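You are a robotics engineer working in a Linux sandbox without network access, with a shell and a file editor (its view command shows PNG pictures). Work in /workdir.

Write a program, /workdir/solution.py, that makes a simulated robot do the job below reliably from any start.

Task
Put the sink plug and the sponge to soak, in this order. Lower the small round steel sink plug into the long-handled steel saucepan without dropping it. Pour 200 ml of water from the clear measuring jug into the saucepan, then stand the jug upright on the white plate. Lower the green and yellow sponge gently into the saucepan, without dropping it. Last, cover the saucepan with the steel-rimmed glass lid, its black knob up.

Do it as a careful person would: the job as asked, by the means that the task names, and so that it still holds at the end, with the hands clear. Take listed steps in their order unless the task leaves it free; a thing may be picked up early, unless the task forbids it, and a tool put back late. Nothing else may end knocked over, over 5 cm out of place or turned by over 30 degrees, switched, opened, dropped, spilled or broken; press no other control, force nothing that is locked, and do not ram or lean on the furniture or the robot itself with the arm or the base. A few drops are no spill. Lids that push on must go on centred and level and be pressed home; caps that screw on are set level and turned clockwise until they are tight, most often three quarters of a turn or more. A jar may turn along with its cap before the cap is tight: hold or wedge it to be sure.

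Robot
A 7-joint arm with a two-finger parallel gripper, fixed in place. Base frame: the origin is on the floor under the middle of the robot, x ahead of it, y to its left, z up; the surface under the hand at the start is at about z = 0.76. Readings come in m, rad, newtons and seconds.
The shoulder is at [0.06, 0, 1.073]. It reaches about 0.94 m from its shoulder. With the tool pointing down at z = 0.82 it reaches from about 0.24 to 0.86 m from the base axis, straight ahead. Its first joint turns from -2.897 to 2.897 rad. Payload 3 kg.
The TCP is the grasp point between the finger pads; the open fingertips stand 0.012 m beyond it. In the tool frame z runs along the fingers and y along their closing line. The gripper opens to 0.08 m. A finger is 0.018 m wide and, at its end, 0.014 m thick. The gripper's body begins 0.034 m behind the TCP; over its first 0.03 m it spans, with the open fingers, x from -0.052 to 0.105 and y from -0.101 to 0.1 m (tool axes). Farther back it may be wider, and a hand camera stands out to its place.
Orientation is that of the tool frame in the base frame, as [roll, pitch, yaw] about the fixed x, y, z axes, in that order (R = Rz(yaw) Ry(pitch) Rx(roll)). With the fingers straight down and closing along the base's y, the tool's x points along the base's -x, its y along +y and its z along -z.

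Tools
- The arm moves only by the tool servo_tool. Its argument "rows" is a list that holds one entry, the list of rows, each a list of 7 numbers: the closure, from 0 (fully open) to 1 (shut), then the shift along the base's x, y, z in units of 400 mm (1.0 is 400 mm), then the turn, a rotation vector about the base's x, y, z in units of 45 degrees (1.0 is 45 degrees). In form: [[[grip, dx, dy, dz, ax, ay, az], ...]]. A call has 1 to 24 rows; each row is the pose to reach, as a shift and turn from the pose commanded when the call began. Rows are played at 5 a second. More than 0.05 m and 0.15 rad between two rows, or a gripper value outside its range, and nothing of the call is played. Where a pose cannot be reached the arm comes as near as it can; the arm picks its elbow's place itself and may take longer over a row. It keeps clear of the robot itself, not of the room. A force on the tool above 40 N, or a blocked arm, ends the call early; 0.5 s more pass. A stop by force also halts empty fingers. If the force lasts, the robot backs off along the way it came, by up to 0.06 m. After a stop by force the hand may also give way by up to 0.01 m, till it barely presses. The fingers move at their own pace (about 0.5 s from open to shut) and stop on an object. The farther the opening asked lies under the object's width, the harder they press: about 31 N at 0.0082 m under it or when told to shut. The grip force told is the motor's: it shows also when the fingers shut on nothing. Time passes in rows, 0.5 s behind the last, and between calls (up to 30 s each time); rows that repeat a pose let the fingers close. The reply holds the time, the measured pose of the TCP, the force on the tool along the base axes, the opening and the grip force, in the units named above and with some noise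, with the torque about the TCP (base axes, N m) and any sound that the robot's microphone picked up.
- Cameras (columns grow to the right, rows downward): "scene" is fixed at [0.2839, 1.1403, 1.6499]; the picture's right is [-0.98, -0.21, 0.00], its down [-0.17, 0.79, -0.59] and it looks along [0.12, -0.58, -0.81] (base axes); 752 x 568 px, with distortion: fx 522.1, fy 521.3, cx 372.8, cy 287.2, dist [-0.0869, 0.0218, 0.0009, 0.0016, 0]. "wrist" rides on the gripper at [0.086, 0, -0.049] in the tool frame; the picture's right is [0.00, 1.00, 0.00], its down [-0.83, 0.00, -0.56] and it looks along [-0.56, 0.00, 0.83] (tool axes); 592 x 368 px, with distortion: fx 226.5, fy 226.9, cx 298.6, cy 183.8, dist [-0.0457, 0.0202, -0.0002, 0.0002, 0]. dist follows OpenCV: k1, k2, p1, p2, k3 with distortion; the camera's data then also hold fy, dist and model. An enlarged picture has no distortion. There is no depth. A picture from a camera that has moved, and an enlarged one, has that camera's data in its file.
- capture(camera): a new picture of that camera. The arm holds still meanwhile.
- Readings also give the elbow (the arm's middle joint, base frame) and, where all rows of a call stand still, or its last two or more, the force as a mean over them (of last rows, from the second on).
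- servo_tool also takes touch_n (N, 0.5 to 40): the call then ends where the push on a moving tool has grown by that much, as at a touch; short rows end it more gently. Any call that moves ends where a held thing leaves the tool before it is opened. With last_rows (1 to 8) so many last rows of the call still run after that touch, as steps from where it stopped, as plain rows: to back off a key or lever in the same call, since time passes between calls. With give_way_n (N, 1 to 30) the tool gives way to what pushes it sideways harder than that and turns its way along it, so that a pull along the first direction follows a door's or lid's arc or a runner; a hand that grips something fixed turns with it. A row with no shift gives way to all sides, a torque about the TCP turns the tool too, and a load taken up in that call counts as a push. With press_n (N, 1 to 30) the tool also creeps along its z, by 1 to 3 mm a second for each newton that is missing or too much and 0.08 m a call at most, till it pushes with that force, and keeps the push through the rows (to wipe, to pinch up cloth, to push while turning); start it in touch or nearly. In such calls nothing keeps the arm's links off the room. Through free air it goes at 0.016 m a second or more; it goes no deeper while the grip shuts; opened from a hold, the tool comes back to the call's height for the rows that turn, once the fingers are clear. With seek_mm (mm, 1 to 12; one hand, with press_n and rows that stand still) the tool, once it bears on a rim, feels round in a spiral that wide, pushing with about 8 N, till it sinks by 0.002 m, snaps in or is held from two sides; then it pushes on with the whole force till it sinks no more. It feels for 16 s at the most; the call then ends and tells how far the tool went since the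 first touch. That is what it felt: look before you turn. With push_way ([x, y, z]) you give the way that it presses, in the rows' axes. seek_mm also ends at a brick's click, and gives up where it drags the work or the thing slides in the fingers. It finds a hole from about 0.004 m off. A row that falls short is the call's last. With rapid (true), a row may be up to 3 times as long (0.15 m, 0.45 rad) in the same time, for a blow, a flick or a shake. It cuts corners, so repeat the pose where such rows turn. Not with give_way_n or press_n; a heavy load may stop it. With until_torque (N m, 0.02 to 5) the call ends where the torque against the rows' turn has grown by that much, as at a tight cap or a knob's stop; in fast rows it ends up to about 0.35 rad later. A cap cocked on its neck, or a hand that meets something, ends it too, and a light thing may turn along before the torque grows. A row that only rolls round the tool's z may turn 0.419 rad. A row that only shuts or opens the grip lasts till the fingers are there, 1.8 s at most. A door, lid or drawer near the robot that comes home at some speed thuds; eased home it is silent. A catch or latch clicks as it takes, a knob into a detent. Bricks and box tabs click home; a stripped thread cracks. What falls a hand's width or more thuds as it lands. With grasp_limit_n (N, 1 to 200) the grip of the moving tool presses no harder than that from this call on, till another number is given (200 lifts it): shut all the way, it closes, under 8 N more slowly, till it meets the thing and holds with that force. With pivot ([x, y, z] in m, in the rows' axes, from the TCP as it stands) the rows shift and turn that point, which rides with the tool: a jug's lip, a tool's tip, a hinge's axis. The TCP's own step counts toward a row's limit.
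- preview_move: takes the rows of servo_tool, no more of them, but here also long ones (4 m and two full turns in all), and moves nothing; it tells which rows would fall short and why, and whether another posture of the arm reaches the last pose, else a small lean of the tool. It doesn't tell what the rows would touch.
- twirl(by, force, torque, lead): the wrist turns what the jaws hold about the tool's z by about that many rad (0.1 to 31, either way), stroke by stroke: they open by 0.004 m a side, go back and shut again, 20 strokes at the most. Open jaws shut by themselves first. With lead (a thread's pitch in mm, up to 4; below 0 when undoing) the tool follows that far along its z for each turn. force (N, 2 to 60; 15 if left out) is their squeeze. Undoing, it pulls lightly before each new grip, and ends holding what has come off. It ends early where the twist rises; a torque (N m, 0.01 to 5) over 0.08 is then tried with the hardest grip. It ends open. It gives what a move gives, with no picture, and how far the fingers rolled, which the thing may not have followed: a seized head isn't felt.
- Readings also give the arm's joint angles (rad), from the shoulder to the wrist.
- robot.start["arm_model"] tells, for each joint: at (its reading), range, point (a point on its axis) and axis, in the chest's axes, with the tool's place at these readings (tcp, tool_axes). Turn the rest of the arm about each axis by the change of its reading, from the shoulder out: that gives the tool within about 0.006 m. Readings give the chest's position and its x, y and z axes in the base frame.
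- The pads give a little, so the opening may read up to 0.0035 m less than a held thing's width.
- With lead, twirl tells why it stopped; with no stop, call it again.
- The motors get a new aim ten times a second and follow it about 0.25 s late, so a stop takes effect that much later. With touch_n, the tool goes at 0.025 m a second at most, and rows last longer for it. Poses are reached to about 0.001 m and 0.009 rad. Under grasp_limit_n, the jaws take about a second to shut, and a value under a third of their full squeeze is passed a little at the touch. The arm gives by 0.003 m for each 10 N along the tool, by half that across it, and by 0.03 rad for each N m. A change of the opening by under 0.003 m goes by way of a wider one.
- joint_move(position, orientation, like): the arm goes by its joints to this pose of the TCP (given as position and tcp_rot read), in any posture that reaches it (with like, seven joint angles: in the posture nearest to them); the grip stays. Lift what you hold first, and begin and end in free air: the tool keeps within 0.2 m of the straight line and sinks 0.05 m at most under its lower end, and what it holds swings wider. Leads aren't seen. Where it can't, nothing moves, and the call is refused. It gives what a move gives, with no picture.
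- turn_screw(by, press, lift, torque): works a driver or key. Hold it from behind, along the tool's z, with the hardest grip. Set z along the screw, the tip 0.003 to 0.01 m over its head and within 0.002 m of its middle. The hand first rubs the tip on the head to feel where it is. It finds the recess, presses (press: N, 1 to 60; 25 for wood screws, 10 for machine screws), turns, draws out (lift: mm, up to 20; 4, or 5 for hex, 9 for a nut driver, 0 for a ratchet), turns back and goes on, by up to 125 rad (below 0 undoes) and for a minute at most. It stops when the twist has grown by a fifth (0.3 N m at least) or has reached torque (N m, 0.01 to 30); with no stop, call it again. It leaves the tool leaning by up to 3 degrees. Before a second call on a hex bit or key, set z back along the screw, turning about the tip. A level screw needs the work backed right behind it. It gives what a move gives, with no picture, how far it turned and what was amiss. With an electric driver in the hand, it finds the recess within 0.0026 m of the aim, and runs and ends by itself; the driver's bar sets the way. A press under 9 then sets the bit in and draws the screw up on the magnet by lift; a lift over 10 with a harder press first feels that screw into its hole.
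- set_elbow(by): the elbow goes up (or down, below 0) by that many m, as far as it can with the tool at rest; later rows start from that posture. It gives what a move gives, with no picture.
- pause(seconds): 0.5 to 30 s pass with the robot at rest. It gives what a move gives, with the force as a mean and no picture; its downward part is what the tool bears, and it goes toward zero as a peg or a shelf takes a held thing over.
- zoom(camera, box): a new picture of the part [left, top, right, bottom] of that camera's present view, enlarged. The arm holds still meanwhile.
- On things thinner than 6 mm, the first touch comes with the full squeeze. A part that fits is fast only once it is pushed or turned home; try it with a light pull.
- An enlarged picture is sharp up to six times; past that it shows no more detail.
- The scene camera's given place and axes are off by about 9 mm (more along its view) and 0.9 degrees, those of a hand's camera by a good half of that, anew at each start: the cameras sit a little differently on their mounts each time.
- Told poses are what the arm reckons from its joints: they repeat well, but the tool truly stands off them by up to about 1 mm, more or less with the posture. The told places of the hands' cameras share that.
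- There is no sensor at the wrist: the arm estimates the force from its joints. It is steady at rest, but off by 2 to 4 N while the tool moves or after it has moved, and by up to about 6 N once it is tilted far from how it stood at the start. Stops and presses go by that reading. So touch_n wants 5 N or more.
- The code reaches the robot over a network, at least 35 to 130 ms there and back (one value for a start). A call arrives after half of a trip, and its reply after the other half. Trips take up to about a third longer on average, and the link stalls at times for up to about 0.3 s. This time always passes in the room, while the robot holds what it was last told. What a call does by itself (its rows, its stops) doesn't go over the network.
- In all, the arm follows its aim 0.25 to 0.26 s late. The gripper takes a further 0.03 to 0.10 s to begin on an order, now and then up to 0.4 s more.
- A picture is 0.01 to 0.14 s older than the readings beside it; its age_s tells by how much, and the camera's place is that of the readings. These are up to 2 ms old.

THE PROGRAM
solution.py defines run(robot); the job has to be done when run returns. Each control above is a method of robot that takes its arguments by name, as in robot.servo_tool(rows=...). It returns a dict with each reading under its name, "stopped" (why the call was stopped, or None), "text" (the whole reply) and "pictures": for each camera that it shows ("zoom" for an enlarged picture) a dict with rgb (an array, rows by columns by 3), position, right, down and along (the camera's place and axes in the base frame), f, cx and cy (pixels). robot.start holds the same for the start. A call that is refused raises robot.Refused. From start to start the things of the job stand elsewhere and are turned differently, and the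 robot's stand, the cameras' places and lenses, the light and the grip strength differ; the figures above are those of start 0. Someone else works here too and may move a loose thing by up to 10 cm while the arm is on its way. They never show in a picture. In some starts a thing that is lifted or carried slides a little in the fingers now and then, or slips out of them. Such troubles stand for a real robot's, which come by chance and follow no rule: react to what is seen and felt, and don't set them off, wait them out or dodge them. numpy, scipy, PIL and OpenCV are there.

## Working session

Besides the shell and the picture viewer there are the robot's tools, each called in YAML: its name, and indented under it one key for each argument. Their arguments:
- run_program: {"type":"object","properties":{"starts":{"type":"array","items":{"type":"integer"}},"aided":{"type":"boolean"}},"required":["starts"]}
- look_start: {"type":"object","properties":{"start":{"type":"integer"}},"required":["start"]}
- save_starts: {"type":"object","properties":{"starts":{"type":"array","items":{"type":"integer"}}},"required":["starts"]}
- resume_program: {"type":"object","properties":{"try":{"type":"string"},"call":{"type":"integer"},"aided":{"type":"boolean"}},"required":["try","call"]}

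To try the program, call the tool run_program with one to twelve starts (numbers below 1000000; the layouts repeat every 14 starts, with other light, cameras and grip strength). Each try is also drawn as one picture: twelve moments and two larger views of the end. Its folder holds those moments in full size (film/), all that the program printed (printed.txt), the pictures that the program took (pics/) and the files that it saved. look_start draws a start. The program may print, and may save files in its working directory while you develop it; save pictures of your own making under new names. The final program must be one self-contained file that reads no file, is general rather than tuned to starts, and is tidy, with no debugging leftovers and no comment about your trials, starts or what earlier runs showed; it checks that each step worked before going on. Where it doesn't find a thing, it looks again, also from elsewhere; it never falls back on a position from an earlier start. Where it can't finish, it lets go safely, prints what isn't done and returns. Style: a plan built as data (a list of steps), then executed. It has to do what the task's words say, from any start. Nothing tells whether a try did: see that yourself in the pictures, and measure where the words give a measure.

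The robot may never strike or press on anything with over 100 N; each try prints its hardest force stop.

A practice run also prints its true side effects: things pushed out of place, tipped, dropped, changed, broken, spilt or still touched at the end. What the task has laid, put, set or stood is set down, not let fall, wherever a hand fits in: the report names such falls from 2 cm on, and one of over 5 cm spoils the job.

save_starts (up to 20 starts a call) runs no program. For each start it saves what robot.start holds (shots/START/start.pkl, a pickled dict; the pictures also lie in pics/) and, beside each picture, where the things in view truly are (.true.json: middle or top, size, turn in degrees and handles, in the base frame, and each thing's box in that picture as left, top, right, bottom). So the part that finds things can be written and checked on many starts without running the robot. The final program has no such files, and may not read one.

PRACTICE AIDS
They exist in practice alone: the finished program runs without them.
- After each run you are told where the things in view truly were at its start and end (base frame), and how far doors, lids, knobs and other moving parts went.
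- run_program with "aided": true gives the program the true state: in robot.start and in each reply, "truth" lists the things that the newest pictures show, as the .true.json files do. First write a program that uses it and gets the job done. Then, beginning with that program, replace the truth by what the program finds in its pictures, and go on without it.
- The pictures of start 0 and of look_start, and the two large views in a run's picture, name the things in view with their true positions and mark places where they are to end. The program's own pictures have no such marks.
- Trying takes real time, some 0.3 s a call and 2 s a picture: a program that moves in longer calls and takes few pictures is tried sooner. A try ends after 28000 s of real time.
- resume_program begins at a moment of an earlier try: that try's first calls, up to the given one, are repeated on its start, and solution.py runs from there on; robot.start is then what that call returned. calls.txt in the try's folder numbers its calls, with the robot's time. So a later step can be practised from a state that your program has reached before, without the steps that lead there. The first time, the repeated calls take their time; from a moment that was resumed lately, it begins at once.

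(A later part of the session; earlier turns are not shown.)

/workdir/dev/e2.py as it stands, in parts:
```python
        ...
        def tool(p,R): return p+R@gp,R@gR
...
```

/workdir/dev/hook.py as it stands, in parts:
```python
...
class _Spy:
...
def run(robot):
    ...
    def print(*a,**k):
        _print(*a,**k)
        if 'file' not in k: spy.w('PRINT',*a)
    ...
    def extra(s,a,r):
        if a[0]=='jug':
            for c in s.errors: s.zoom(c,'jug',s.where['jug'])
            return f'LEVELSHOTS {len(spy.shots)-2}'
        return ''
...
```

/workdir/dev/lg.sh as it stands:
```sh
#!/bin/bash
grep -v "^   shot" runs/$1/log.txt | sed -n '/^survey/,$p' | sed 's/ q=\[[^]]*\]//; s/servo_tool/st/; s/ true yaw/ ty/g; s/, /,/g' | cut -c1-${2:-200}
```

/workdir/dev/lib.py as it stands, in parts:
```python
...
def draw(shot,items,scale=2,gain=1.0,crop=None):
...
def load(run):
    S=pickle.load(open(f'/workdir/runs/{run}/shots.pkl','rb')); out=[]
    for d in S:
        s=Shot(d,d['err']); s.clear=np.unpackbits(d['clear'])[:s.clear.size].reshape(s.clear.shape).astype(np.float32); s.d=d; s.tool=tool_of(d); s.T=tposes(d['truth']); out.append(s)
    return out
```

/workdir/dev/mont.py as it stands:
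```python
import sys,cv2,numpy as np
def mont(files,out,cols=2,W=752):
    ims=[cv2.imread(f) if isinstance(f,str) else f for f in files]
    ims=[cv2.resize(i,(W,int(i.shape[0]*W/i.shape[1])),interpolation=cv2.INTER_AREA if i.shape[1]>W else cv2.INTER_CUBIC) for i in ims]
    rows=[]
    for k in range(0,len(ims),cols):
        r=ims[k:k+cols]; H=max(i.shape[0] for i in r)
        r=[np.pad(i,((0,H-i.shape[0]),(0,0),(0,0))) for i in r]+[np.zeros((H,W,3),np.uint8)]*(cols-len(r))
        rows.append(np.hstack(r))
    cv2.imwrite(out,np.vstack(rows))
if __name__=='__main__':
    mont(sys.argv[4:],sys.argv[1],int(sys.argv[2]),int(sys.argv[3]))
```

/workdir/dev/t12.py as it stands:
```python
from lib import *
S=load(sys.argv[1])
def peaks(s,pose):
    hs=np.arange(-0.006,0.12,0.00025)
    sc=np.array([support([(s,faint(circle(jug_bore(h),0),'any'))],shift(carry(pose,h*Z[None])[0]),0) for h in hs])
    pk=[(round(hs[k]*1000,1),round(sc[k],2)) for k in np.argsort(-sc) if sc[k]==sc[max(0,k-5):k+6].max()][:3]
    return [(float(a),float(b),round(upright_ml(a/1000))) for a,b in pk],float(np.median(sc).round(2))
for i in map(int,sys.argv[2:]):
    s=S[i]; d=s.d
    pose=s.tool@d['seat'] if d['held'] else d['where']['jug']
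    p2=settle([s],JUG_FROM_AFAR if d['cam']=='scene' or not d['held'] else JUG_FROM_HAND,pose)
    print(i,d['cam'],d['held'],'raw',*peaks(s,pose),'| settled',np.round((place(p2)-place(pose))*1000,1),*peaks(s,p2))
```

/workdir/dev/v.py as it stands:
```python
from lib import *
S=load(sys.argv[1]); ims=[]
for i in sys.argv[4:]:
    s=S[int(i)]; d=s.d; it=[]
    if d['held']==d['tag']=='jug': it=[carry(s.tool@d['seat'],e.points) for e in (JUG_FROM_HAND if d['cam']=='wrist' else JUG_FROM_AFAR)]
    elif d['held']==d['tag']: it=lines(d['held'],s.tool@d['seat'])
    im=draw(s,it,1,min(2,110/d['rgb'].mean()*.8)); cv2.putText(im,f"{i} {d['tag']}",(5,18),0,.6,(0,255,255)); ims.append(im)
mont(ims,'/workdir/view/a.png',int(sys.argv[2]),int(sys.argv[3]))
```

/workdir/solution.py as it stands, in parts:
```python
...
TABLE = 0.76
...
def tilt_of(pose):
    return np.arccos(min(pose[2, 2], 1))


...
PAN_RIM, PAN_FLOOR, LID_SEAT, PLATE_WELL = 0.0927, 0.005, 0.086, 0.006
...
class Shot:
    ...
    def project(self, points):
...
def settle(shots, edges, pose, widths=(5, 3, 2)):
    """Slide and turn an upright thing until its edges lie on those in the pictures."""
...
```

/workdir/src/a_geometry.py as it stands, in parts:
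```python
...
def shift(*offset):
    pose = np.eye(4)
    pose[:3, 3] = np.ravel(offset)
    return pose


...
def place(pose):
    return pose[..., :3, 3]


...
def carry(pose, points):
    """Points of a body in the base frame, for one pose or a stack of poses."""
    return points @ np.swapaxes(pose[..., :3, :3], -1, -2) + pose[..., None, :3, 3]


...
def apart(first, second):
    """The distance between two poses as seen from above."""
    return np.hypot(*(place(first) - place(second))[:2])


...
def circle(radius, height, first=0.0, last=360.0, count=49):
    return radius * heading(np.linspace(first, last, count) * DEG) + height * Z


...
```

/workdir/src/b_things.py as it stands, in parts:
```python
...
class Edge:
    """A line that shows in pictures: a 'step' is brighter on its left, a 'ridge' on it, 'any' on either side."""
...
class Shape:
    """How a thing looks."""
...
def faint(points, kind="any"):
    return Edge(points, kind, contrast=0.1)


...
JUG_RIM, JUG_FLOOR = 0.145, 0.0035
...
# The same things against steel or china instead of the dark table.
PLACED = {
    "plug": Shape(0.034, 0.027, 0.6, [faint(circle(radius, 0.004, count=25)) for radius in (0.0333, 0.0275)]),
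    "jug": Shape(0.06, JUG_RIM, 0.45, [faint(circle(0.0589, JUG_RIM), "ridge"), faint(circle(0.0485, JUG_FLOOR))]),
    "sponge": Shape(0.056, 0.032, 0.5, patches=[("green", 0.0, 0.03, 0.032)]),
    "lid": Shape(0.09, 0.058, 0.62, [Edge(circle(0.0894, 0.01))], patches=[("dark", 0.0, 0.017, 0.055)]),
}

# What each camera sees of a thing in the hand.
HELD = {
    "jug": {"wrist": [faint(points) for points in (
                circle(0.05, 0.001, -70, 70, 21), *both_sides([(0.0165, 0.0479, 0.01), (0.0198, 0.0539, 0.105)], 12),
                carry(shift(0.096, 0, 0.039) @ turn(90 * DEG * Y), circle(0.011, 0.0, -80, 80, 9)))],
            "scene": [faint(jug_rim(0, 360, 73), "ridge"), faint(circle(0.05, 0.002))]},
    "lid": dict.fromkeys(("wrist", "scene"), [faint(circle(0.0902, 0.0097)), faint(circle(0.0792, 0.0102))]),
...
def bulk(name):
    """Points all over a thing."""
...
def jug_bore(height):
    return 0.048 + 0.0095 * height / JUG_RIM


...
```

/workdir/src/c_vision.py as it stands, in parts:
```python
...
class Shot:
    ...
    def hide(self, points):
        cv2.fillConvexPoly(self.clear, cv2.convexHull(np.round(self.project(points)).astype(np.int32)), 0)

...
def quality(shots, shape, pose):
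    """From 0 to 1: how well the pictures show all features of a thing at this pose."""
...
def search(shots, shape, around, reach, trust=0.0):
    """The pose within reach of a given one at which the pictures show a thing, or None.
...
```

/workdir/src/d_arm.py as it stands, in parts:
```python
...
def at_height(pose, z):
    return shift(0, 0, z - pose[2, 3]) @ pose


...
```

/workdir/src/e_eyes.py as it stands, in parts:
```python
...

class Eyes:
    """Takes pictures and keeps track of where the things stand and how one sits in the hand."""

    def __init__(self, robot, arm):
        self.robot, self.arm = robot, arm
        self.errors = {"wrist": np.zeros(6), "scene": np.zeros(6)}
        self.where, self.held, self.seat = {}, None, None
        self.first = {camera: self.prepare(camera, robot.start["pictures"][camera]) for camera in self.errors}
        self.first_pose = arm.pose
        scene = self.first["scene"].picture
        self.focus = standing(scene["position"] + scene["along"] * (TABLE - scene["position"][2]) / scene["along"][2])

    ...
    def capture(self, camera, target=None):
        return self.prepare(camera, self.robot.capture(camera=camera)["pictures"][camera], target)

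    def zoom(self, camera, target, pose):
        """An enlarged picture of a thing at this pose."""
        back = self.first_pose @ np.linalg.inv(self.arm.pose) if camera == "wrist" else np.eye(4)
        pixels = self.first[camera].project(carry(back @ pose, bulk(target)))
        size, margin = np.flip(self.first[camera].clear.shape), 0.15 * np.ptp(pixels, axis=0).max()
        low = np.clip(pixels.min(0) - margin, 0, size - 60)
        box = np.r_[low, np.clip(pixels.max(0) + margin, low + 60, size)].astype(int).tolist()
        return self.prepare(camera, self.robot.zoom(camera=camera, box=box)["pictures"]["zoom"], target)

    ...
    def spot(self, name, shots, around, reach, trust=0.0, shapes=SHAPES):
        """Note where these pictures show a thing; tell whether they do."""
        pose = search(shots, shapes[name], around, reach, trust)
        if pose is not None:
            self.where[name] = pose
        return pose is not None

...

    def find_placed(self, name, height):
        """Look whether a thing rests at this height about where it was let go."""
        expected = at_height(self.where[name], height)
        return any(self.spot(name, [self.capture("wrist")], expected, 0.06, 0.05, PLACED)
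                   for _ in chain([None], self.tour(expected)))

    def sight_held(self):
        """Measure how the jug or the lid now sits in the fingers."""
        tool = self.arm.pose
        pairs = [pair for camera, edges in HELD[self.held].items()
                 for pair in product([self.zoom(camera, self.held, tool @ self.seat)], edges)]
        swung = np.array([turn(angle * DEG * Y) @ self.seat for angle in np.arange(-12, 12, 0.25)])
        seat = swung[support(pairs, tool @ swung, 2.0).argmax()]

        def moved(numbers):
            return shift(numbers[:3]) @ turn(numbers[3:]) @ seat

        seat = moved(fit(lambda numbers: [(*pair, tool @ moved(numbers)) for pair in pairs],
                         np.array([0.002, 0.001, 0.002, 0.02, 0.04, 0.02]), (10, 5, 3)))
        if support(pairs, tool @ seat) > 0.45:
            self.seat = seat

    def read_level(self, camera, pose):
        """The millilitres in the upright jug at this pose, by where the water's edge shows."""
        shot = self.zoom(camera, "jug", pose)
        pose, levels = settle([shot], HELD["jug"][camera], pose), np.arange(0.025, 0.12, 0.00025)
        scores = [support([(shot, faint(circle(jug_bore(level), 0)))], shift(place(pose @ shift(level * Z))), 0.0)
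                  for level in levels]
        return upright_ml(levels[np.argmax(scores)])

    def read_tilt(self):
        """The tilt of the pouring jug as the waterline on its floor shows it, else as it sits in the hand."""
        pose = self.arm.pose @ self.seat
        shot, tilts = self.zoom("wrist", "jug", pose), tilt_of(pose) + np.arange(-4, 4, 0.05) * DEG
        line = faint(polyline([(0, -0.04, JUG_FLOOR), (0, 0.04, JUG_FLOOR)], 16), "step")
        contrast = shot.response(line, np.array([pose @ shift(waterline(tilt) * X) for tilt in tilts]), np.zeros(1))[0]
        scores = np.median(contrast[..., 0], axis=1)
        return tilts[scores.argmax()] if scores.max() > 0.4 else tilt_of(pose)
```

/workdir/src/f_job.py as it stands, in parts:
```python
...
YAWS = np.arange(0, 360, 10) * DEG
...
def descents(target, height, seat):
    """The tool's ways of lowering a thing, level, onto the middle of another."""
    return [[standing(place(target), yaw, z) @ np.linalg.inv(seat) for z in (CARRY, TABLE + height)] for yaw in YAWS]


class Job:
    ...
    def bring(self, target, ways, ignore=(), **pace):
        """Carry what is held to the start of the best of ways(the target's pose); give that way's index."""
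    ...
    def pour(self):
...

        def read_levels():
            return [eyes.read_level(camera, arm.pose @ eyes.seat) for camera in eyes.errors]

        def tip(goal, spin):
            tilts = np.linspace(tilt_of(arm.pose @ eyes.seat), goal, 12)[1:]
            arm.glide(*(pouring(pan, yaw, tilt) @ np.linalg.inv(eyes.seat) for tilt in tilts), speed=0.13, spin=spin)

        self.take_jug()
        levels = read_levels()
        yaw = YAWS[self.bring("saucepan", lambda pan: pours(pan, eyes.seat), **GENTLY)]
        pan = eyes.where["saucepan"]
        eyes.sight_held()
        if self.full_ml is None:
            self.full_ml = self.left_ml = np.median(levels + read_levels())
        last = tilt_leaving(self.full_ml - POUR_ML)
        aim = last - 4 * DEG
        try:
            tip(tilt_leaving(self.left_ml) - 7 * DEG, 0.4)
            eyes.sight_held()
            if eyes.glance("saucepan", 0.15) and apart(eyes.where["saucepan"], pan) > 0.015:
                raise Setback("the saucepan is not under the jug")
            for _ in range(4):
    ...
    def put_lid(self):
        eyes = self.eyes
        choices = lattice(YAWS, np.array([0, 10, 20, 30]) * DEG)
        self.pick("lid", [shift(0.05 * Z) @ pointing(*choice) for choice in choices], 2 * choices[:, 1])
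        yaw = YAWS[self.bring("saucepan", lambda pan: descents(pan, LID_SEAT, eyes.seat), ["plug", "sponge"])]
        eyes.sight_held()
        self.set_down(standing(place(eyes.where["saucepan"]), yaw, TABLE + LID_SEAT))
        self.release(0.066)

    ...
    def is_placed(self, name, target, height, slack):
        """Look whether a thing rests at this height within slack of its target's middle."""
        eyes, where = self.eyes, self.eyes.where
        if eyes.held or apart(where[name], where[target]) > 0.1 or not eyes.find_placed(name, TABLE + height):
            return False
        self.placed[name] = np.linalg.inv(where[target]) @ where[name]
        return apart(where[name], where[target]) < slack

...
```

```bash
cd /workdir && cat > dev/t16.py <<'E'
from lib import *
import dataclasses,copy
def sc(shots,sh,exp,trust=1e-3):
    p=search(shots,sh,exp,0.06,trust)
    return None if p is None else (round(float(quality(shots,sh,p)),2),round(apart(p,exp)*1000,1))
S=load('011_start8'); S0=load('011_start0'); pan=S[13].T['saucepan']; plate=S[46].T['plate']
def masked(s):
    m=copy.copy(s); m.clear=s.clear.copy(); m.hide(carry(at_height(s.T['plug'],.765),np.r_[circle(.04,0),circle(.02,.03)])); return m
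for c in(0.1,0.2):
  for rings in([(0.0333,.004),(0.0275,.004)],[(0.0333,.004),(0.0275,.004),(0.0095,.024)],[(0.0333,.004),(0.0095,.024)]):
    sh=Shape(0.034,0.027,-1,[Edge(circle(r,z,count=25),'any',contrast=c) for r,z in rings])
    L=[S[13],S0[13],S[64],S[14],S0[14]]
    print(c,len(rings),[sc([s],sh,at_height(s.T['plug'],.765)) for s in L],'neg',[sc([masked(s)],sh,at_height(s.T['saucepan'],.765))[0] for s in L])
for z in(0.048,0.051,0.054):
  for r in(0.019,0.02,0.021):
    sh=Shape(0.09,0.058,-1,[Edge(circle(0.0894,0.01)),Edge(circle(r,z,count=25)[::-1])],patches=[("dark", 0.0, 0.017, 0.055)])
    print('lid',r,z,[sc([S[i]],sh,at_height(pan,.846)) for i in(78,80,81)],'neg',[sc([S[i]],sh,at_height(pan,.846))[0] for i in(4,13,62,64)])
E
python dev/t16.py | sed 's/np.float64//g'
```

```text
0.1 2 [(0.78, (1.3)), (0.83, (0.9)), (0.59, (1.8)), (0.74, (2.3)), (0.78, (2.1))] neg [0.54, 0.6, 0.57, 0.44, 0.5]
0.1 3 [(0.8, (1.0)), (0.84, (0.9)), (0.63, (1.6)), (0.73, (2.0)), (0.8, (1.7))] neg [0.34, 0.43, 0.42, 0.5, 0.42]
0.1 2 [(0.86, (0.3)), (0.84, (0.3)), (0.67, (2.0)), (0.7, (1.4)), (0.85, (1.3))] neg [0.39, 0.43, 0.49, 0.55, 0.41]
0.2 2 [(0.73, (1.3)), (0.78, (0.9)), (0.42, (2.0)), (0.65, (2.4)), (0.65, (2.0))] neg [0.4, 0.37, 0.38, 0.29, 0.34]
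0.2 3 [(0.75, (1.0)), (0.8, (0.8)), (0.47, (1.6)), (0.69, (2.0)), (0.69, (1.7))] neg [0.24, 0.32, 0.33, 0.29, 0.26]
0.2 2 [(0.8, (0.2)), (0.83, (0.3)), (0.52, (2.0)), (0.8, (1.2)), (0.85, (1.6))] neg [0.16, 0.35, 0.36, 0.45, 0.3]
lid 0.019 0.048 [(0.6, (0.2)), (0.48, (0.5)), (0.53, (0.9))] neg [0.29, 0.24, 0.27, 0.25]
lid 0.02 0.048 [(0.69, (0.5)), (0.59, (0.7)), (0.66, (1.0))] neg [0.27, 0.25, 0.29, 0.26]
lid 0.021 0.048 [(0.71, (0.8)), (0.72, (1.7)), (0.66, (1.2))] neg [0.26, 0.24, 0.3, 0.26]
lid 0.019 0.051 [(0.64, (0.2)), (0.47, (1.0)), (0.31, (0.8))] neg [0.29, 0.27, 0.29, 0.25]
lid 0.02 0.051 [(0.71, (0.1)), (0.69, (0.4)), (0.5, (0.8))] neg [0.26, 0.26, 0.3, 0.26]
lid 0.021 0.051 [(0.71, (0.4)), (0.78, (1.0)), (0.61, (1.0))] neg [0.26, 0.26, 0.31, 0.26]
lid 0.019 0.054 [(0.6, (0.1)), (0.53, (0.9)), (0.4, (0.9))] neg [0.3, 0.26, 0.3, 0.25]
lid 0.02 0.054 [(0.71, (0.7)), (0.79, (0.6)), (0.59, (1.1))] neg [0.26, 0.26, 0.3, 0.26]
lid 0.021 0.054 [(0.71, (0.8)), (0.77, (0.7)), (0.63, (1.0))] neg [0.25, 0.26, 0.31, 0.27]
```

```bash
cd /workdir && python - <<'E'
p='src/b_things.py'; s=open(p).read()
a=s.index('PLACED = {'); b=s.index('# What each camera sees')
s=s[:a]+'''PLACED = {
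    "plug": Shape(0.034, 0.027, 0.55, [Edge(circle(*ring, count=25), "any", contrast=0.2)
                                       for ring in ((0.0333, 0.004), (0.0095, 0.024))]),
    "jug": Shape(0.06, JUG_RIM, 0.45, [faint(circle(0.0589, JUG_RIM), "ridge"), faint(circle(0.0485, JUG_FLOOR))]),
    "sponge": Shape(0.056, 0.032, 0.5, patches=[("green", 0.0, 0.03, 0.032)]),
    "lid": Shape(0.09, 0.058, 0.48, [Edge(circle(0.0894, 0.01)), Edge(circle(0.021, 0.051, count=25)[::-1])],
                 patches=[("dark", 0.0, 0.017, 0.055)]),
}

'''+s[b:]
open(p,'w').write(s)
p='src/e_eyes.py'; s=open(p).read()
s=s.replace('''    def zoom(self, camera, target, pose):
        """An enlarged picture of a thing at this pose."""
        back = self.first_pose @ np.linalg.inv(self.arm.pose) if camera == "wrist" else np.eye(4)
        pixels = self.first[camera].project(carry(back @ pose, bulk(target)))
''','''    def pose_of(self, name):
        return self.arm.pose @ self.seat if name == self.held else self.where[name]

    def zoom(self, camera, *names):
        """An enlarged picture of these things."""
        back = self.first_pose @ np.linalg.inv(self.arm.pose) if camera == "wrist" else np.eye(4)
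        points = np.concatenate([carry(back @ self.pose_of(name), bulk(name)) for name in names])
        pixels = self.first[camera].project(points)
''').replace('''["pictures"]["zoom"], target)''','''["pictures"]["zoom"], self.held)''')
s=s.replace('''    def find_placed(self, name, height):
        """Look whether a thing rests at this height about where it was let go."""
        expected = at_height(self.where[name], height)
        return any(self.spot(name, [self.capture("wrist")], expected, 0.06, 0.05, PLACED)''','''    def find_placed(self, name, target, height):
        """Look whether a thing rests at this height on its target, about where it was let go."""
        expected = at_height(self.where[name], height)
        return any(self.spot(name, [self.zoom("wrist", name, target)], expected, 0.06, 0.05, PLACED)''')
s=s.replace("self.zoom(camera, self.held, tool @ self.seat)","self.zoom(camera, self.held)")
s=s.replace('''    def read_level(self, camera, pose):
        """The millilitres in the upright jug at this pose, by where the water's edge shows."""
        shot = self.zoom(camera, "jug", pose)
        pose, levels = settle([shot], HELD["jug"][camera], pose), np.arange(0.025, 0.12, 0.00025)
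''','''    def read_level(self, camera):
        """The millilitres in the jug, held upright, by where the water's edge shows."""
        shot = self.zoom(camera, "jug")
        pose, levels = settle([shot], HELD["jug"][camera], self.pose_of("jug")), np.arange(0.025, 0.12, 0.00025)
''')
s=s.replace('''        pose = self.arm.pose @ self.seat
        shot, tilts = self.zoom("wrist", "jug", pose),''','''        pose = self.pose_of("jug")
        shot, tilts = self.zoom("wrist", "jug"),''')
open(p,'w').write(s)
p='src/f_job.py'; s=open(p).read()
s=s.replace('''        def read_levels():
            return [eyes.read_level(camera, arm.pose @ eyes.seat) for camera in eyes.errors]

''','')
s=s.replace("levels = read_levels()","levels = [eyes.read_level(camera) for camera in CAMERAS]").replace("np.median(levels + read_levels())","np.median(levels + [eyes.read_level(camera) for camera in CAMERAS])")
s=s.replace("tilt_of(arm.pose @ eyes.seat)",'tilt_of(eyes.pose_of("jug"))')
s=s.replace("eyes.find_placed(name, TABLE + height)","eyes.find_placed(name, target, TABLE + height)")
open(p,'w').write(s)
p='src/e_eyes.py'; s=open(p).read()
s=s.replace("class Eyes:",'CAMERAS = ("wrist", "scene")\n\n\nclass Eyes:').replace("for camera in self.errors","for camera in CAMERAS").replace('{"wrist": np.zeros(6), "scene": np.zeros(6)}','{camera: np.zeros(6) for camera in CAMERAS}')
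open(p,'w').write(s)
p='dev/hook.py'; s=open(p).read()
s=s.replace("s.zoom(c,'jug',s.where['jug'])","s.zoom(c,'jug')")
open(p,'w').write(s)
E
sed -i "s/JUG_FROM_HAND/HELD['jug']['wrist']/g; s/JUG_FROM_AFAR/HELD['jug']['scene']/g" dev/v.py dev/t12.py
cat > dev/sum.sh <<'E'
#!/bin/bash
for r in "$@"; do echo "== $r"; grep -E "^(PRINT|MOVED|REFUSED|Traceback|[A-Za-z]*Error)|left the tool|thud|read_level|read_tilt" runs/$r/log.txt | sed 's/ q=\[[^]]*\]//; s/servo_tool/st/; s/, /,/g; s/ *\[[0-9]*s\]//; s/read_level (\(.\)[a-z]*) -> \([0-9]*\).*/\1\2/; s/read_tilt () -> //' | cut -c1-170 | tr '\n' ';'; echo; done
E
chmod +x dev/sum.sh; cat src/*.py dev/hook.py > solution.py; python -m pyflakes solution.py 2>&1 | head
```

```text
python3.13: No module named pyflakes
```

run_program:
  starts: [0]
  aided: true

```text
start 0: the program ran to its end; ended at 192 s after 124 calls; force stops 0; side effects: none; picture: runs/012_start0/film.png
truly, at the start (base frame, m): plug middle [0.554, 0.335, 0.773], turned -164.0 degrees; saucepan middle [0.483, 0.6, 0.809], turned 0.0 degrees; measuring jug middle [0.171, 0.427, 0.832], turned 133.0 degrees; side plate middle [0.25, 0.84, 0.77], turned 0.0 degrees; sponge middle [0.443, 0.371, 0.776]; saucepan lid middle [0.753, 0.366, 0.789], turned -99.0 degrees; storage jar lid middle [0.055, 0.615, 0.894], turned 12.0 degrees; storage jar middle [0.055, 0.615, 0.829], turned 12.0 degrees
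truly, at the end (base frame, m): plug middle [0.377, 0.56, 0.778], turned -141.0 degrees; saucepan middle [0.483, 0.6, 0.809], turned 0.0 degrees; measuring jug middle [0.252, 0.824, 0.839], turned -81.0 degrees; side plate middle [0.25, 0.84, 0.77], turned 0.0 degrees; sponge middle [0.406, 0.61, 0.785]; saucepan lid middle [0.753, 0.366, 0.789], turned -99.0 degrees; big grinder jar lid middle [0.746, 0.621, 0.78], turned 20.0 degrees; dial middle [0.925, 0.62, 0.808], turned to 0.0 degrees (shut 0.0, open 355.0); kitchen timer middle [0.925, 0.62, 0.777], turned -10.0 degrees
truly, parts that move: kitchen scale tare button slides from 0 (shut) to 2 (open) mm: -0 at the start, -0 to -0 on the way, -0 at the end; dial turns from 0 (shut) to 355 (open) degrees: 0 at the start, 0 to 0 on the way, 0 at the end; mixer speed dial turns from 0 (shut) to 120 (open) degrees: 0 at the start, 0 to 0 on the way, 0 at the end
Poured about 202 ml.
Setback in 'cover the saucepan with the lid': there is no safe way for the hand.
Setback in 'cover the saucepan with the lid': there is no safe way for the hand.
Setback in 'cover the saucepan with the lid': there is no safe way for the hand.
Setback in 'cover the saucepan with the lid': there is no safe way for the hand.
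Setback in 'cover the saucepan with the lid': there is no safe way for the hand.
Setback in 'cover the saucepan with the lid': there is no safe way for the hand.
Setback in 'cover the saucepan with the lid': there is no safe way for the hand.
Setback in 'cover the saucepan with the lid': there is no safe way for the hand.
Not done: cover the saucepan with the lid
```

```bash
cd /workdir && dev/sum.sh 012_start0; dev/lg.sh 012_start0 190 | grep -v "  #"
```

```text
== 012_start0
w304;s318;w324;s324;1.145 65.6 deg 191 ml;1.203 68.9 deg 135 ml;1.219 69.9 deg 120 ml;PRINT Poured about 202 ml.;PRINT Setback in 'cover the saucepan with the lid': there is no safe way for the hand.;PRINT Setback in 'cover the saucepan with the lid': there is no safe way for the hand.;PRINT Setback in 'cover the saucepan with the lid': there is no safe way for the hand.;PRINT Setback in 'cover the saucepan with the lid': there is no safe way for the hand.;PRINT Setback in 'cover the saucepan with the lid': there is no safe way for the hand.;PRINT Setback in 'cover the saucepan with the lid': there is no safe way for the hand.;PRINT Setback in 'cover the saucepan with the lid': there is no safe way for the hand.;PRINT Setback in 'cover the saucepan with the lid': there is no safe way for the hand.;PRINT Not done: cover the saucepan with the lid;
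survey () -> None {'wrist': [-1.8,1.6,-4.4,4.7,-4.9,-1.2],'scene': [-4.5,-3.8,25.4,4.4,-15.9,6.7]}saucepan err [-0.7,0.1,-0.5] ty 0.0 tilt 0 plate err [-1.3,-0.4,0.0] ty 0.0 tilt 0 lid err [
STEP lower the plug into the saucepan [29s]
choose (.,.) -> 93 cost 0.00 twist 96 [29s]
   search plug [5,6] 0.05 <[0.5539,0.3346,0.76] yaw 0.0 tilt 0.0> q=0.86 err [-0.1,-0.4,0.5] ty -164.0 tilt 0
   search plug [7,8] 0.15 <[0.5542,0.3341,0.76] yaw 0.0 tilt 0.0> q=0.94 err [0.2,-0.9,0.5] ty -164.0 tilt 0
choose (.,.) -> 33 cost 0.00 twist 89 [50s]
   search saucepan [9,10] 0.05 <[0.3996,0.5998,0.76] yaw 0.6 tilt 0.0> q=0.94 err [-0.4,0.6,-0.5] ty 0.0 tilt 0
   search plugPLACED [11] 0.05 <[0.3775,0.5599,0.765] yaw 18.8 tilt 0.0> q=0.80 err [0.5,-0.1,0.5] ty -141.0 tilt 0
find_placed (plug,saucepan,0.765) -> True  [66s]
STEP pour 200 ml into the saucepan [66s]
choose (.,.) -> 0 cost 1.75 twist 232 [66s]
   search jug [12,13] 0.05 <[0.1799,0.4154,0.76] yaw 132.2 tilt 0.0> q=0.69 err [-1.3,-0.3,0.5] ty 133.0 tilt 0
   search jug [14,15] 0.15 <[0.1805,0.415,0.76] yaw 132.0 tilt 0.0> q=0.56 err [-0.7,-0.6,0.5] ty 133.0 tilt 0
sight_held () -> None 0.60 sh16 <[0.184,0.4144,0.9249] yaw 131.9 tilt 1.9> grip <[0.0649,0.0002,0.1251] yaw 0.3 tilt 168.7> err [-1.5,1.5,0.9] ty 132.0 tilt 2 [80s]
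read_level (wrist) -> 304.345  [81s]
read_level (scene) -> 318.565  [82s]
choose (.,.) -> 32 cost 0.00 twist 94 [82s]
   search saucepan [20,21] 0.05 <[0.3999,0.599,0.76] yaw 0.7 tilt 0.0> q=0.71 err [-0.1,-0.1,-0.5] ty 0.0 tilt 0
sight_held () -> None 0.70 sh22 <[0.4756,0.5338,0.9223] yaw -39.2 tilt 0.2> grip <[0.0675,0.0007,0.128] yaw -0.5 tilt 169.1> err [-0.3,-1.0,-1.3] ty -40.0 tilt 0 [97s]
read_level (wrist) -> 324.678  [98s]
read_level (scene) -> 324.678  [99s]
sight_held () -> None 0.74 sh26 <[0.5458,0.4781,0.8744] yaw -40.5 tilt 52.4> grip <[0.0679,0.0005,0.126] yaw -0.6 tilt 168.4> err [-0.1,-0.1,-0.2] ty -41.0 tilt 52 [117s]
   search saucepan [28,29] 0.15 <[0.3991,0.5996,0.76] yaw 1.1 tilt 0.0> q=0.83 err [-0.9,1.2,-0.5] ty 0.0 tilt 0
sight_held () -> None 0.75 sh30 <[0.5475,0.4735,0.8971] yaw -40.2 tilt 65.7> grip <[0.0679,0.0004,0.1247] yaw -0.4 tilt 168.6> err [-1.1,0.2,0.9] ty -41.0 tilt 65 [182s]
read_tilt () -> 1.145 65.6 deg 191 ml [185s]
sight_held () -> None 0.76 sh33 <[0.5483,0.4758,0.9042] yaw -40.3 tilt 69.4> grip <[0.0677,0.0008,0.1248] yaw -0.3 tilt 168.9> err [-0.8,-0.3,1.0] ty -41.0 tilt 69 [232s]
read_tilt () -> 1.203 68.9 deg 135 ml [234s]
sight_held () -> None 0.74 sh36 <[0.5476,0.4752,0.906] yaw -41.9 tilt 70.2> grip <[0.0676,0.0016,0.1243] yaw 0.3 tilt 169.1> err [-1.0,0.4,0.9] ty -40.0 tilt 70 [270s]
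read_tilt () -> 1.219 69.9 deg 120 ml [273s]
PRINT Poured about 202 ml.
STEP stand the jug on the plate [293s]
sight_held () -> None 0.62 sh39 <[0.4805,0.5298,0.9249] yaw -38.7 tilt 1.2> grip <[0.0675,-0.0006,0.1237] yaw -0.7 tilt 168.2> err [1.1,-1.3,1.7] ty -39.0 tilt 1 [297s]
choose (.,.) -> 28 cost 0.00 twist 24 [297s]
   search plate [41,42] 0.05 <[0.2495,0.8392,0.76] yaw 0.0 tilt 0.0> q=0.86 err [-0.5,-0.8,0.0] ty 0.0 tilt 0
   search jugPLACED [43] 0.05 <[0.2498,0.8389,0.766] yaw -80.3 tilt 0.0> q=0.58 err [0.4,-0.2,-0.5] ty -81.0 tilt 0
find_placed (jug,plate,0.766) -> True LEVELSHOTS 44 [318s]
STEP lower the sponge into the saucepan [318s]
choose (.,.) -> 3 cost 0.00 twist -25 [318s]
   search sponge [46,47] 0.05 <[0.4425,0.3707,0.76] yaw 17.8 tilt 0.0> q=0.89 err [-0.5,-0.3,0.0] ty None tilt None
   search sponge [48,49] 0.15 <[0.4427,0.3708,0.76] yaw 17.6 tilt 0.0> q=0.87 err [-0.3,-0.2,0.0] ty None tilt None
choose (.,.) -> 0 cost 0.70 twist -88 [336s]
   search saucepan [50,51] 0.05 <[0.3993,0.5999,0.76] yaw 0.5 tilt 0.0> q=0.91 err [-0.7,0.7,-0.5] ty 0.0 tilt 0
   search spongePLACED [52] 0.05 <[0.4002,0.6087,0.765] yaw -29.4 tilt 0.0> q=0.93 err [-5.8,-1.3,-4.0] ty None tilt None
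find_placed (sponge,saucepan,0.765) -> True  [369s]
STEP cover the saucepan with the lid [369s]
choose (.,.) -> 61 cost 0.35 twist -62 [369s]
   search lid [53,54] 0.05 <[0.7517,0.3666,0.76] yaw -4.0 tilt 0.0> q=0.88 err [-1.3,0.6,0.0] ty -99.0 tilt 0
   search lid [55,56] 0.15 <[0.7522,0.366,0.76] yaw -4.0 tilt 0.0> q=0.80 err [-0.8,0.0,0.0] ty -99.0 tilt 0
PRINT Setback in 'cover the saucepan with the lid': there is no safe way for the hand.
PRINT Setback in 'cover the saucepan with the lid': there is no safe way for the hand.
PRINT Setback in 'cover the saucepan with the lid': there is no safe way for the hand.
PRINT Setback in 'cover the saucepan with the lid': there is no safe way for the hand.
PRINT Setback in 'cover the saucepan with the lid': there is no safe way for the hand.
PRINT Setback in 'cover the saucepan with the lid': there is no safe way for the hand.
PRINT Setback in 'cover the saucepan with the lid': there is no safe way for the hand.
PRINT Setback in 'cover the saucepan with the lid': there is no safe way for the hand.
STEP take the hand away [390s]
PRINT Not done: cover the saucepan with the lid
```

```bash
cd /workdir && python - <<'E'
p='src/f_job.py'; s=open(p).read()
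s=s.replace('''        yaw = YAWS[self.bring("saucepan", lambda pan: descents(pan, LID_SEAT, eyes.seat), ["plug", "sponge"])]''','''        yaw = YAWS[self.bring("saucepan", lambda pan: descents(pan, LID_SEAT, eyes.seat), ["saucepan"])]''')
open(p,'w').write(s)
E
cat src/*.py dev/hook.py > solution.py
```

```text
(no output)
```

run_program:
  starts: [1,2,3,4,5,6]
  aided: true

```text
start 1: the program ran to its end; ended at 169 s after 113 calls; force stops 0; side effects: none; picture: runs/013_start1/film.png
truly, at the start (base frame, m): plug middle [0.259, 0.393, 0.773], turned -33.0 degrees; saucepan middle [0.433, 0.65, 0.809], turned 0.0 degrees; measuring jug middle [0.175, 0.67, 0.832], turned 0.0 degrees; side plate middle [0.298, 0.875, 0.77], turned -76.0 degrees; sponge middle [0.108, 0.481, 0.776]; saucepan lid middle [0.555, 0.419, 0.789], turned 88.0 degrees; storage jar lid middle [0.005, 0.665, 0.894], turned 12.0 degrees; storage jar middle [0.005, 0.665, 0.829], turned 12.0 degrees
truly, at the end (base frame, m): plug middle [0.328, 0.61, 0.778], turned -43.0 degrees; saucepan middle [0.433, 0.65, 0.809], turned 0.0 degrees; measuring jug middle [0.297, 0.86, 0.839], turned -99.0 degrees; side plate middle [0.298, 0.875, 0.77], turned -76.0 degrees; sponge middle [0.356, 0.66, 0.785]; saucepan lid middle [0.349, 0.65, 0.875], turned 118.0 degrees; storage jar lid middle [0.005, 0.665, 0.894], turned 12.0 degrees; big grinder jar middle [0.527, 0.9, 0.833], turned 0.0 degrees
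truly, parts that move: kitchen scale tare button slides from 0 (shut) to 2 (open) mm: -0 at the start, -0 to -0 on the way, -0 at the end
Poured about 199 ml.
All steps are done.

start 2: the program ran to its end; ended at 179 s after 120 calls; force stops 0; side effects: none; picture: runs/013_start2/film.png
truly, at the start (base frame, m): plug middle [0.238, 0.295, 0.773], turned -5.0 degrees; saucepan middle [0.533, 0.55, 0.809], turned 0.0 degrees; measuring jug middle [0.275, 0.57, 0.832], turned 0.0 degrees; side plate middle [0.34, 0.76, 0.77], turned 179.0 degrees; sponge middle [0.133, 0.393, 0.776]; saucepan lid middle [0.863, 0.319, 0.789], turned -141.0 degrees; storage jar lid middle [0.105, 0.565, 0.894], turned 12.0 degrees; storage jar middle [0.105, 0.565, 0.829], turned 12.0 degrees
truly, at the end (base frame, m): saucepan middle [0.533, 0.55, 0.809], turned 0.0 degrees; measuring jug middle [0.346, 0.75, 0.839], turned -60.0 degrees; side plate middle [0.34, 0.76, 0.77], turned 179.0 degrees; sponge middle [0.453, 0.564, 0.785]; saucepan lid middle [0.45, 0.55, 0.875], turned -112.0 degrees; storage jar lid middle [0.105, 0.565, 0.894], turned 12.0 degrees; big grinder jar middle [0.627, 0.8, 0.833], turned 0.0 degrees; storage jar middle [0.105, 0.565, 0.829], turned 12.0 degrees
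truly, parts that move: kitchen scale tare button slides from 0 (shut) to 2 (open) mm: -0 at the start, -0 to -0 on the way, -0 at the end; dial turns from 0 (shut) to 355 (open) degrees: 0 at the start, 0 to 0 on the way, 0 at the end; mixer speed dial turns from 0 (shut) to 120 (open) degrees: 0 at the start, 0 to 0 on the way, 0 at the end; mixer pulse button slides from 0 (shut) to 4 (open) mm: -0 at the start, -0 to -0 on the way, -0 at the end
Poured about 200 ml.
All steps are done.

start 3: the program ran to its end; ended at 177 s after 119 calls; force stops 0; side effects: none; picture: runs/013_start3/film.png
truly, at the start (base frame, m): plug middle [0.248, 0.383, 0.773], turned 80.0 degrees; saucepan middle [0.483, 0.65, 0.809], turned 0.0 degrees; measuring jug middle [0.209, 0.618, 0.832], turned -95.0 degrees; side plate middle [0.209, 0.887, 0.77], turned 87.0 degrees; sponge middle [0.078, 0.441, 0.776]; saucepan lid middle [0.643, 0.413, 0.789], turned -79.0 degrees; storage jar lid middle [0.055, 0.665, 0.894], turned 12.0 degrees
truly, at the end (base frame, m): plug middle [0.379, 0.61, 0.778], turned 71.0 degrees; saucepan middle [0.483, 0.65, 0.809], turned 0.0 degrees; measuring jug middle [0.213, 0.875, 0.839], turned -70.0 degrees; side plate middle [0.209, 0.887, 0.77], turned 87.0 degrees; sponge middle [0.407, 0.659, 0.785]; saucepan lid middle [0.401, 0.651, 0.875], turned -52.0 degrees; storage jar lid middle [0.055, 0.665, 0.894], turned 12.0 degrees; big grinder jar middle [0.577, 0.9, 0.833], turned 0.0 degrees; storage jar middle [0.055, 0.665, 0.829], turned 12.0 degrees
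truly, parts that move: kitchen scale tare button slides from 0 (shut) to 2 (open) mm: -0 at the start, -0 to -0 on the way, -0 at the end; dial turns from 0 (shut) to 355 (open) degrees: 0 at the start, 0 to 0 on the way, 0 at the end
Poured about 196 ml.
All steps are done.

start 4: the program ran to its end; ended at 166 s after 113 calls; force stops 0; side effects: none; picture: runs/013_start4/film.png
truly, at the start (base frame, m): plug middle [0.465, 0.402, 0.773], turned 24.0 degrees; saucepan middle [0.483, 0.55, 0.809], turned 0.0 degrees; measuring jug middle [0.197, 0.556, 0.832], turned -96.0 degrees; side plate middle [0.297, 0.773, 0.77], turned -88.0 degrees; sponge middle [0.27, 0.391, 0.776]; saucepan lid middle [0.641, 0.318, 0.789], turned -179.0 degrees; storage jar lid middle [0.055, 0.565, 0.894], turned 12.0 degrees
truly, at the end (base frame, m): plug middle [0.373, 0.516, 0.778], turned 54.0 degrees; saucepan middle [0.483, 0.55, 0.809], turned 0.0 degrees; measuring jug middle [0.3, 0.76, 0.839], turned -70.0 degrees; side plate middle [0.297, 0.773, 0.77], turned -88.0 degrees; sponge middle [0.408, 0.56, 0.785]; saucepan lid middle [0.4, 0.551, 0.876], turned -153.0 degrees; storage jar lid middle [0.055, 0.565, 0.894], turned 12.0 degrees; big grinder jar middle [0.577, 0.8, 0.833], turned 0.0 degrees; storage jar middle [0.055, 0.565, 0.829], turned 12.0 degrees
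truly, parts that move: dial turns from 0 (shut) to 355 (open) degrees: 0 at the start, 0 to 0 on the way, 0 at the end; mixer speed dial turns from 0 (shut) to 120 (open) degrees: 0 at the start, 0 to 0 on the way, 0 at the end
Poured about 201 ml.
All steps are done.

start 5: the program ran to its end; ended at 184 s after 119 calls; force stops 0; side effects: none; picture: runs/013_start5/film.png
truly, at the start (base frame, m): plug middle [0.562, -0.057, 0.773], turned -39.0 degrees; saucepan middle [0.766, 0.083, 0.809], turned -45.0 degrees; measuring jug middle [0.597, 0.28, 0.832], turned -45.0 degrees; side plate middle [0.771, 0.417, 0.77], turned -45.0 degrees; sponge middle [0.339, 0.221, 0.776]; saucepan lid middle [0.808, -0.262, 0.789], turned 48.0 degrees; storage jar lid middle [0.474, 0.396, 0.894], turned -33.0 degrees
truly, at the end (base frame, m): plug middle [0.665, 0.125, 0.778], turned -18.0 degrees; saucepan middle [0.766, 0.083, 0.809], turned -45.0 degrees; measuring jug middle [0.766, 0.406, 0.839], turned -110.0 degrees; side plate middle [0.771, 0.417, 0.77], turned -45.0 degrees; sponge middle [0.72, 0.146, 0.785]; saucepan lid middle [0.707, 0.141, 0.875], turned 78.0 degrees; storage jar lid middle [0.474, 0.396, 0.894], turned -33.0 degrees; big grinder jar middle [1.009, 0.193, 0.833], turned -45.0 degrees; storage jar middle [0.474, 0.396, 0.829], turned -33.0 degrees
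truly, parts that move: kitchen scale tare button slides from 0 (shut) to 2 (open) mm: -0 at the start, -0 to -0 on the way, -0 at the end; dial turns from 0 (shut) to 355 (open) degrees: 0 at the start, 0 to 0 on the way, 0 at the end; mixer speed dial turns from 0 (shut) to 120 (open) degrees: 0 at the start, 0 to 0 on the way, 0 at the end; mixer pulse button slides from 0 (shut) to 4 (open) mm: -0 at the start, -0 to -0 on the way, -0 at the end
Poured about 202 ml.
All steps are done.

start 6: the program ran to its end; ended at 184 s after 129 calls; force stops 0; side effects: none; picture: runs/013_start6/film.png
truly, at the start (base frame, m): plug middle [0.232, 0.488, 0.773], turned -80.0 degrees; saucepan middle [0.483, 0.6, 0.809], turned 0.0 degrees; measuring jug middle [0.225, 0.62, 0.832], turned 0.0 degrees; side plate middle [0.284, 0.824, 0.77], turned -106.0 degrees; sponge middle [0.051, 0.476, 0.776]; saucepan lid middle [0.678, 0.395, 0.789], turned -93.0 degrees
truly, at the end (base frame, m): plug middle [0.379, 0.56, 0.778], turned 3.0 degrees; saucepan middle [0.483, 0.6, 0.809], turned 0.0 degrees; measuring jug middle [0.287, 0.81, 0.839], turned -80.0 degrees; side plate middle [0.284, 0.824, 0.77], turned -106.0 degrees; sponge middle [0.405, 0.591, 0.793]; saucepan lid middle [0.401, 0.6, 0.875], turned -63.0 degrees; storage jar lid middle [0.055, 0.615, 0.894], turned 12.0 degrees; big grinder jar middle [0.577, 0.85, 0.833], turned 0.0 degrees; storage jar middle [0.055, 0.615, 0.829], turned 12.0 degrees
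truly, parts that move: mixer speed dial turns from 0 (shut) to 120 (open) degrees: 0 at the start, 0 to 0 on the way, 0 at the end; dial turns from 0 (shut) to 355 (open) degrees: 0 at the start, 0 to 0 on the way, 0 at the end; mixer pulse button slides from 0 (shut) to 4 (open) mm: -0 at the start, -0 to -0 on the way, -0 at the end
Setback in 'lower the plug into the saucepan': the plug is not where the hand went.
Setback in 'lower the plug into the saucepan': the plug is not where the hand went.
Poured about 202 ml.
All steps are done.
```

```bash
cd /workdir; dev/sum.sh $(cd runs; ls -d 013*)
```

```text
== 013_start1
w272;s284;w292;s270;1.210 69.3 deg 128 ml;1.270 72.7 deg 79 ml;PRINT Poured about 199 ml.;PRINT All steps are done.;
== 013_start2
w316;s308;w306;s286;1.144 65.5 deg 192 ml;1.224 70.1 deg 116 ml;1.234 70.7 deg 107 ml;PRINT Poured about 200 ml.;PRINT All steps are done.;
== 013_start3
w294;s322;w330;s320;1.144 65.5 deg 192 ml;1.201 68.8 deg 136 ml;1.213 69.5 deg 126 ml;PRINT Poured about 196 ml.;MOVED storage jar lid [0.055,0.665,0.894] 12.0 -> [-0.07,1.09,0.879] 5.0 0;MOVED storage jar lid [-0.07,1.09,0.879] 5.0 -> [0.055,0.665,0.894] 12.0 0;MOVED storage jar lid [0.055,0.665,0.894] 12.0 -> [-0.07,1.09,0.879] 5.0 0;MOVED storage jar lid [-0.07,1.09,0.879] 5.0 -> [0.055,0.665,0.894] 12.0 0;PRINT All steps are done.;
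== 013_start4
w274;s316;w316;s320;1.149 65.8 deg 187 ml;1.225 70.2 deg 115 ml;PRINT Poured about 201 ml.;PRINT All steps are done.;
== 013_start5
w306;s286;w304;s276;1.168 66.9 deg 167 ml;1.228 70.4 deg 112 ml;1.251 71.7 deg 93 ml;PRINT Poured about 202 ml.;PRINT All steps are done.;
== 013_start6
MOVED plug [0.232,0.488,0.773] -80.0 -> [0.237,0.461,0.774] -80.0 0;MOVED plug [0.237,0.461,0.774] -80.0 -> [0.24,0.444,0.774] -80.0 0;PRINT Setback in 'lower the plug into the saucepan': the plug is not where the hand went.;MOVED plug [0.24,0.444,0.774] -80.0 -> [0.247,0.401,0.773] -80.0 0;PRINT Setback in 'lower the plug into the saucepan': the plug is not where the hand went.;w304;s322;w314;s316;1.155 66.2 deg 181 ml;1.217 69.7 deg 122 ml;1.226 70.3 deg 114 ml;PRINT Poured about 202 ml.;PRINT All steps are done.;
```

```bash
cd /workdir && for r in 1 2 3 4 5 6; do echo == $r; dev/lg.sh 013_start$r 190 | grep -E "^sight_held" | sed 's/sight_held () -> None //; s/<\[[^]]*\] yaw/yaw/' | sed -n '1,3p;$p'; done
```

```text
== 1
0.69 sh16 yaw -0.1 tilt 2.8> grip <[0.0693,0.0007,0.1182] yaw 0.5 tilt 155.4> err [1.4,0.1,7.2] ty 1.0 tilt 1 [101s]
0.52 sh22 yaw -38.9 tilt 2.5> grip <[0.0679,-0.0006,0.1241] yaw -0.4 tilt 157.4> err [1.3,-1.7,2.9] ty -39.0 tilt 2 [113s]
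0.81 sh26 yaw -38.6 tilt 53.2> grip <[0.0657,-0.0023,0.1248] yaw -1.2 tilt 158.2> err [-0.8,0.8,4.8] ty -41.0 tilt 54 [129s]
0.76 sh56 yaw 30.1 tilt 1.7> grip <[-0.0007,0.0013,0.0497] yaw 129.9 tilt 178.6> err [0.4,-0.4,0.5] ty 118.0 tilt 1 [532s]
== 2
0.66 sh16 yaw 0.1 tilt 1.5> grip <[0.0674,0.0006,0.1268] yaw -0.4 tilt 168.9> err [1.3,-0.0,0.3] ty 0.0 tilt 1 [104s]
0.53 sh22 yaw -39.8 tilt 1.2> grip <[0.0679,0.0002,0.1234] yaw -0.1 tilt 167.5> err [1.5,-1.4,2.2] ty -40.0 tilt 1 [151s]
0.63 sh26 yaw -40.0 tilt 51.8> grip <[0.0683,0.0,0.1274] yaw -0.3 tilt 168.1> err [1.0,-1.0,0.3] ty -41.0 tilt 51 [182s]
0.77 sh59 yaw 19.9 tilt 0.1> grip <[-0.0002,-0.0003,0.05] yaw -154.5 tilt 149.9> err [-0.1,-0.7,0.0] ty -113.0 tilt 0 [584s]
== 3
0.69 sh16 yaw -94.7 tilt 4.3> grip <[0.0704,0.0001,0.1253] yaw -0.5 tilt 153.8> err [-1.0,0.4,1.2] ty -95.0 tilt 5 [103s]
0.60 sh22 yaw -50.8 tilt 0.4> grip <[0.068,0.0006,0.1289] yaw -0.1 tilt 153.6> err [1.0,-2.0,-1.5] ty -51.0 tilt 1 [115s]
0.69 sh26 yaw -49.1 tilt 51.7> grip <[0.07,0.0,0.1279] yaw -0.2 tilt 153.8> err [0.1,-0.7,-0.5] ty -49.0 tilt 52 [133s]
0.66 sh59 yaw 32.6 tilt 0.2> grip <[0.0003,0.0001,0.0479] yaw -72.7 tilt 179.5> err [0.2,-0.7,1.0] ty -50.0 tilt 0 [597s]
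== 4
0.67 sh16 yaw -95.4 tilt 2.1> grip <[0.0701,0.0009,0.1246] yaw -0.1 tilt 168.1> err [-0.5,1.6,1.9] ty -95.0 tilt 2 [105s]
0.61 sh22 yaw -90.3 tilt 0.8> grip <[0.0685,-0.0,0.1287] yaw 0.1 tilt 167.4> err [0.2,-0.6,-1.2] ty -90.0 tilt 1 [115s]
0.74 sh26 yaw -89.1 tilt 52.6> grip <[0.0686,-0.0003,0.127] yaw -0.2 tilt 166.7> err [-0.5,-0.9,-0.4] ty -89.0 tilt 52 [128s]
0.66 sh56 yaw 30.0 tilt 0.6> grip <[0.0,0.0003,0.0501] yaw -69.9 tilt 179.8> err [0.1,0.5,0.2] ty -153.0 tilt 0 [509s]
== 5
0.70 sh16 yaw -44.9 tilt 1.0> grip <[0.0672,0.0003,0.1262] yaw 0.1 tilt 169.4> err [0.7,-0.8,0.3] ty -45.0 tilt 0 [104s]
0.64 sh22 yaw -89.4 tilt 0.8> grip <[0.0676,0.0006,0.1236] yaw -0.2 tilt 168.3> err [0.3,-1.2,2.0] ty -89.0 tilt 1 [115s]
0.78 sh26 yaw -91.2 tilt 52.4> grip <[0.0677,0.001,0.1241] yaw 0.4 tilt 168.9> err [-0.2,0.4,2.0] ty -90.0 tilt 52 [131s]
0.81 sh59 yaw 30.2 tilt 0.4> grip <[0.0,-0.0004,0.0498] yaw 119.4 tilt 170.1> err [-0.4,-0.2,-0.2] ty 78.0 tilt 0 [611s]
== 6
0.70 sh22 yaw -0.2 tilt 0.6> grip <[0.0681,-0.0013,0.1277] yaw -0.4 tilt 170.6> err [1.1,0.6,0.6] ty -1.0 tilt 0 [162s]
0.74 sh28 yaw -19.7 tilt 1.5> grip <[0.0681,-0.0013,0.1288] yaw -0.4 tilt 169.2> err [2.2,0.1,-1.1] ty -20.0 tilt 2 [182s]
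0.59 sh32 yaw -20.6 tilt 52.4> grip <[0.0693,-0.0012,0.1306] yaw 0.0 tilt 168.7> err [2.8,-0.4,-0.8] ty -21.0 tilt 53 [204s]
0.75 sh65 yaw 30.0 tilt 0.3> grip <[-0.0006,0.0004,0.049] yaw -79.8 tilt 179.7> err [1.2,-0.3,-0.1] ty -63.0 tilt 0 [587s]
```

```bash
cd /workdir && cat > dev/t17.py <<'E'
from lib import *
ims=[]
for run,ids in eval(sys.argv[1]):
    S=load(run)
    for i in ids:
        s=S[i]; pose=s.tool@s.d['seat']
        ims.append(draw(s,[carry(pose,e.points) for e in HELD['jug'][s.d['cam']]]+[carry(shift(place(pose@shift(.0445*Z))),circle(jug_bore(.0445),0,count=25))],2,min(2,110/s.d['rgb'].mean()*.9),crop=1.1))
mont(ims,'/workdir/view/a.png',int(sys.argv[2]),int(sys.argv[3]))
E
rm -f view/a.png; python dev/t17.py "[('013_start1',(18,19,24,25)),('013_start5',(18,19,24,25))]" 4 490
```

```text
(no output)
```

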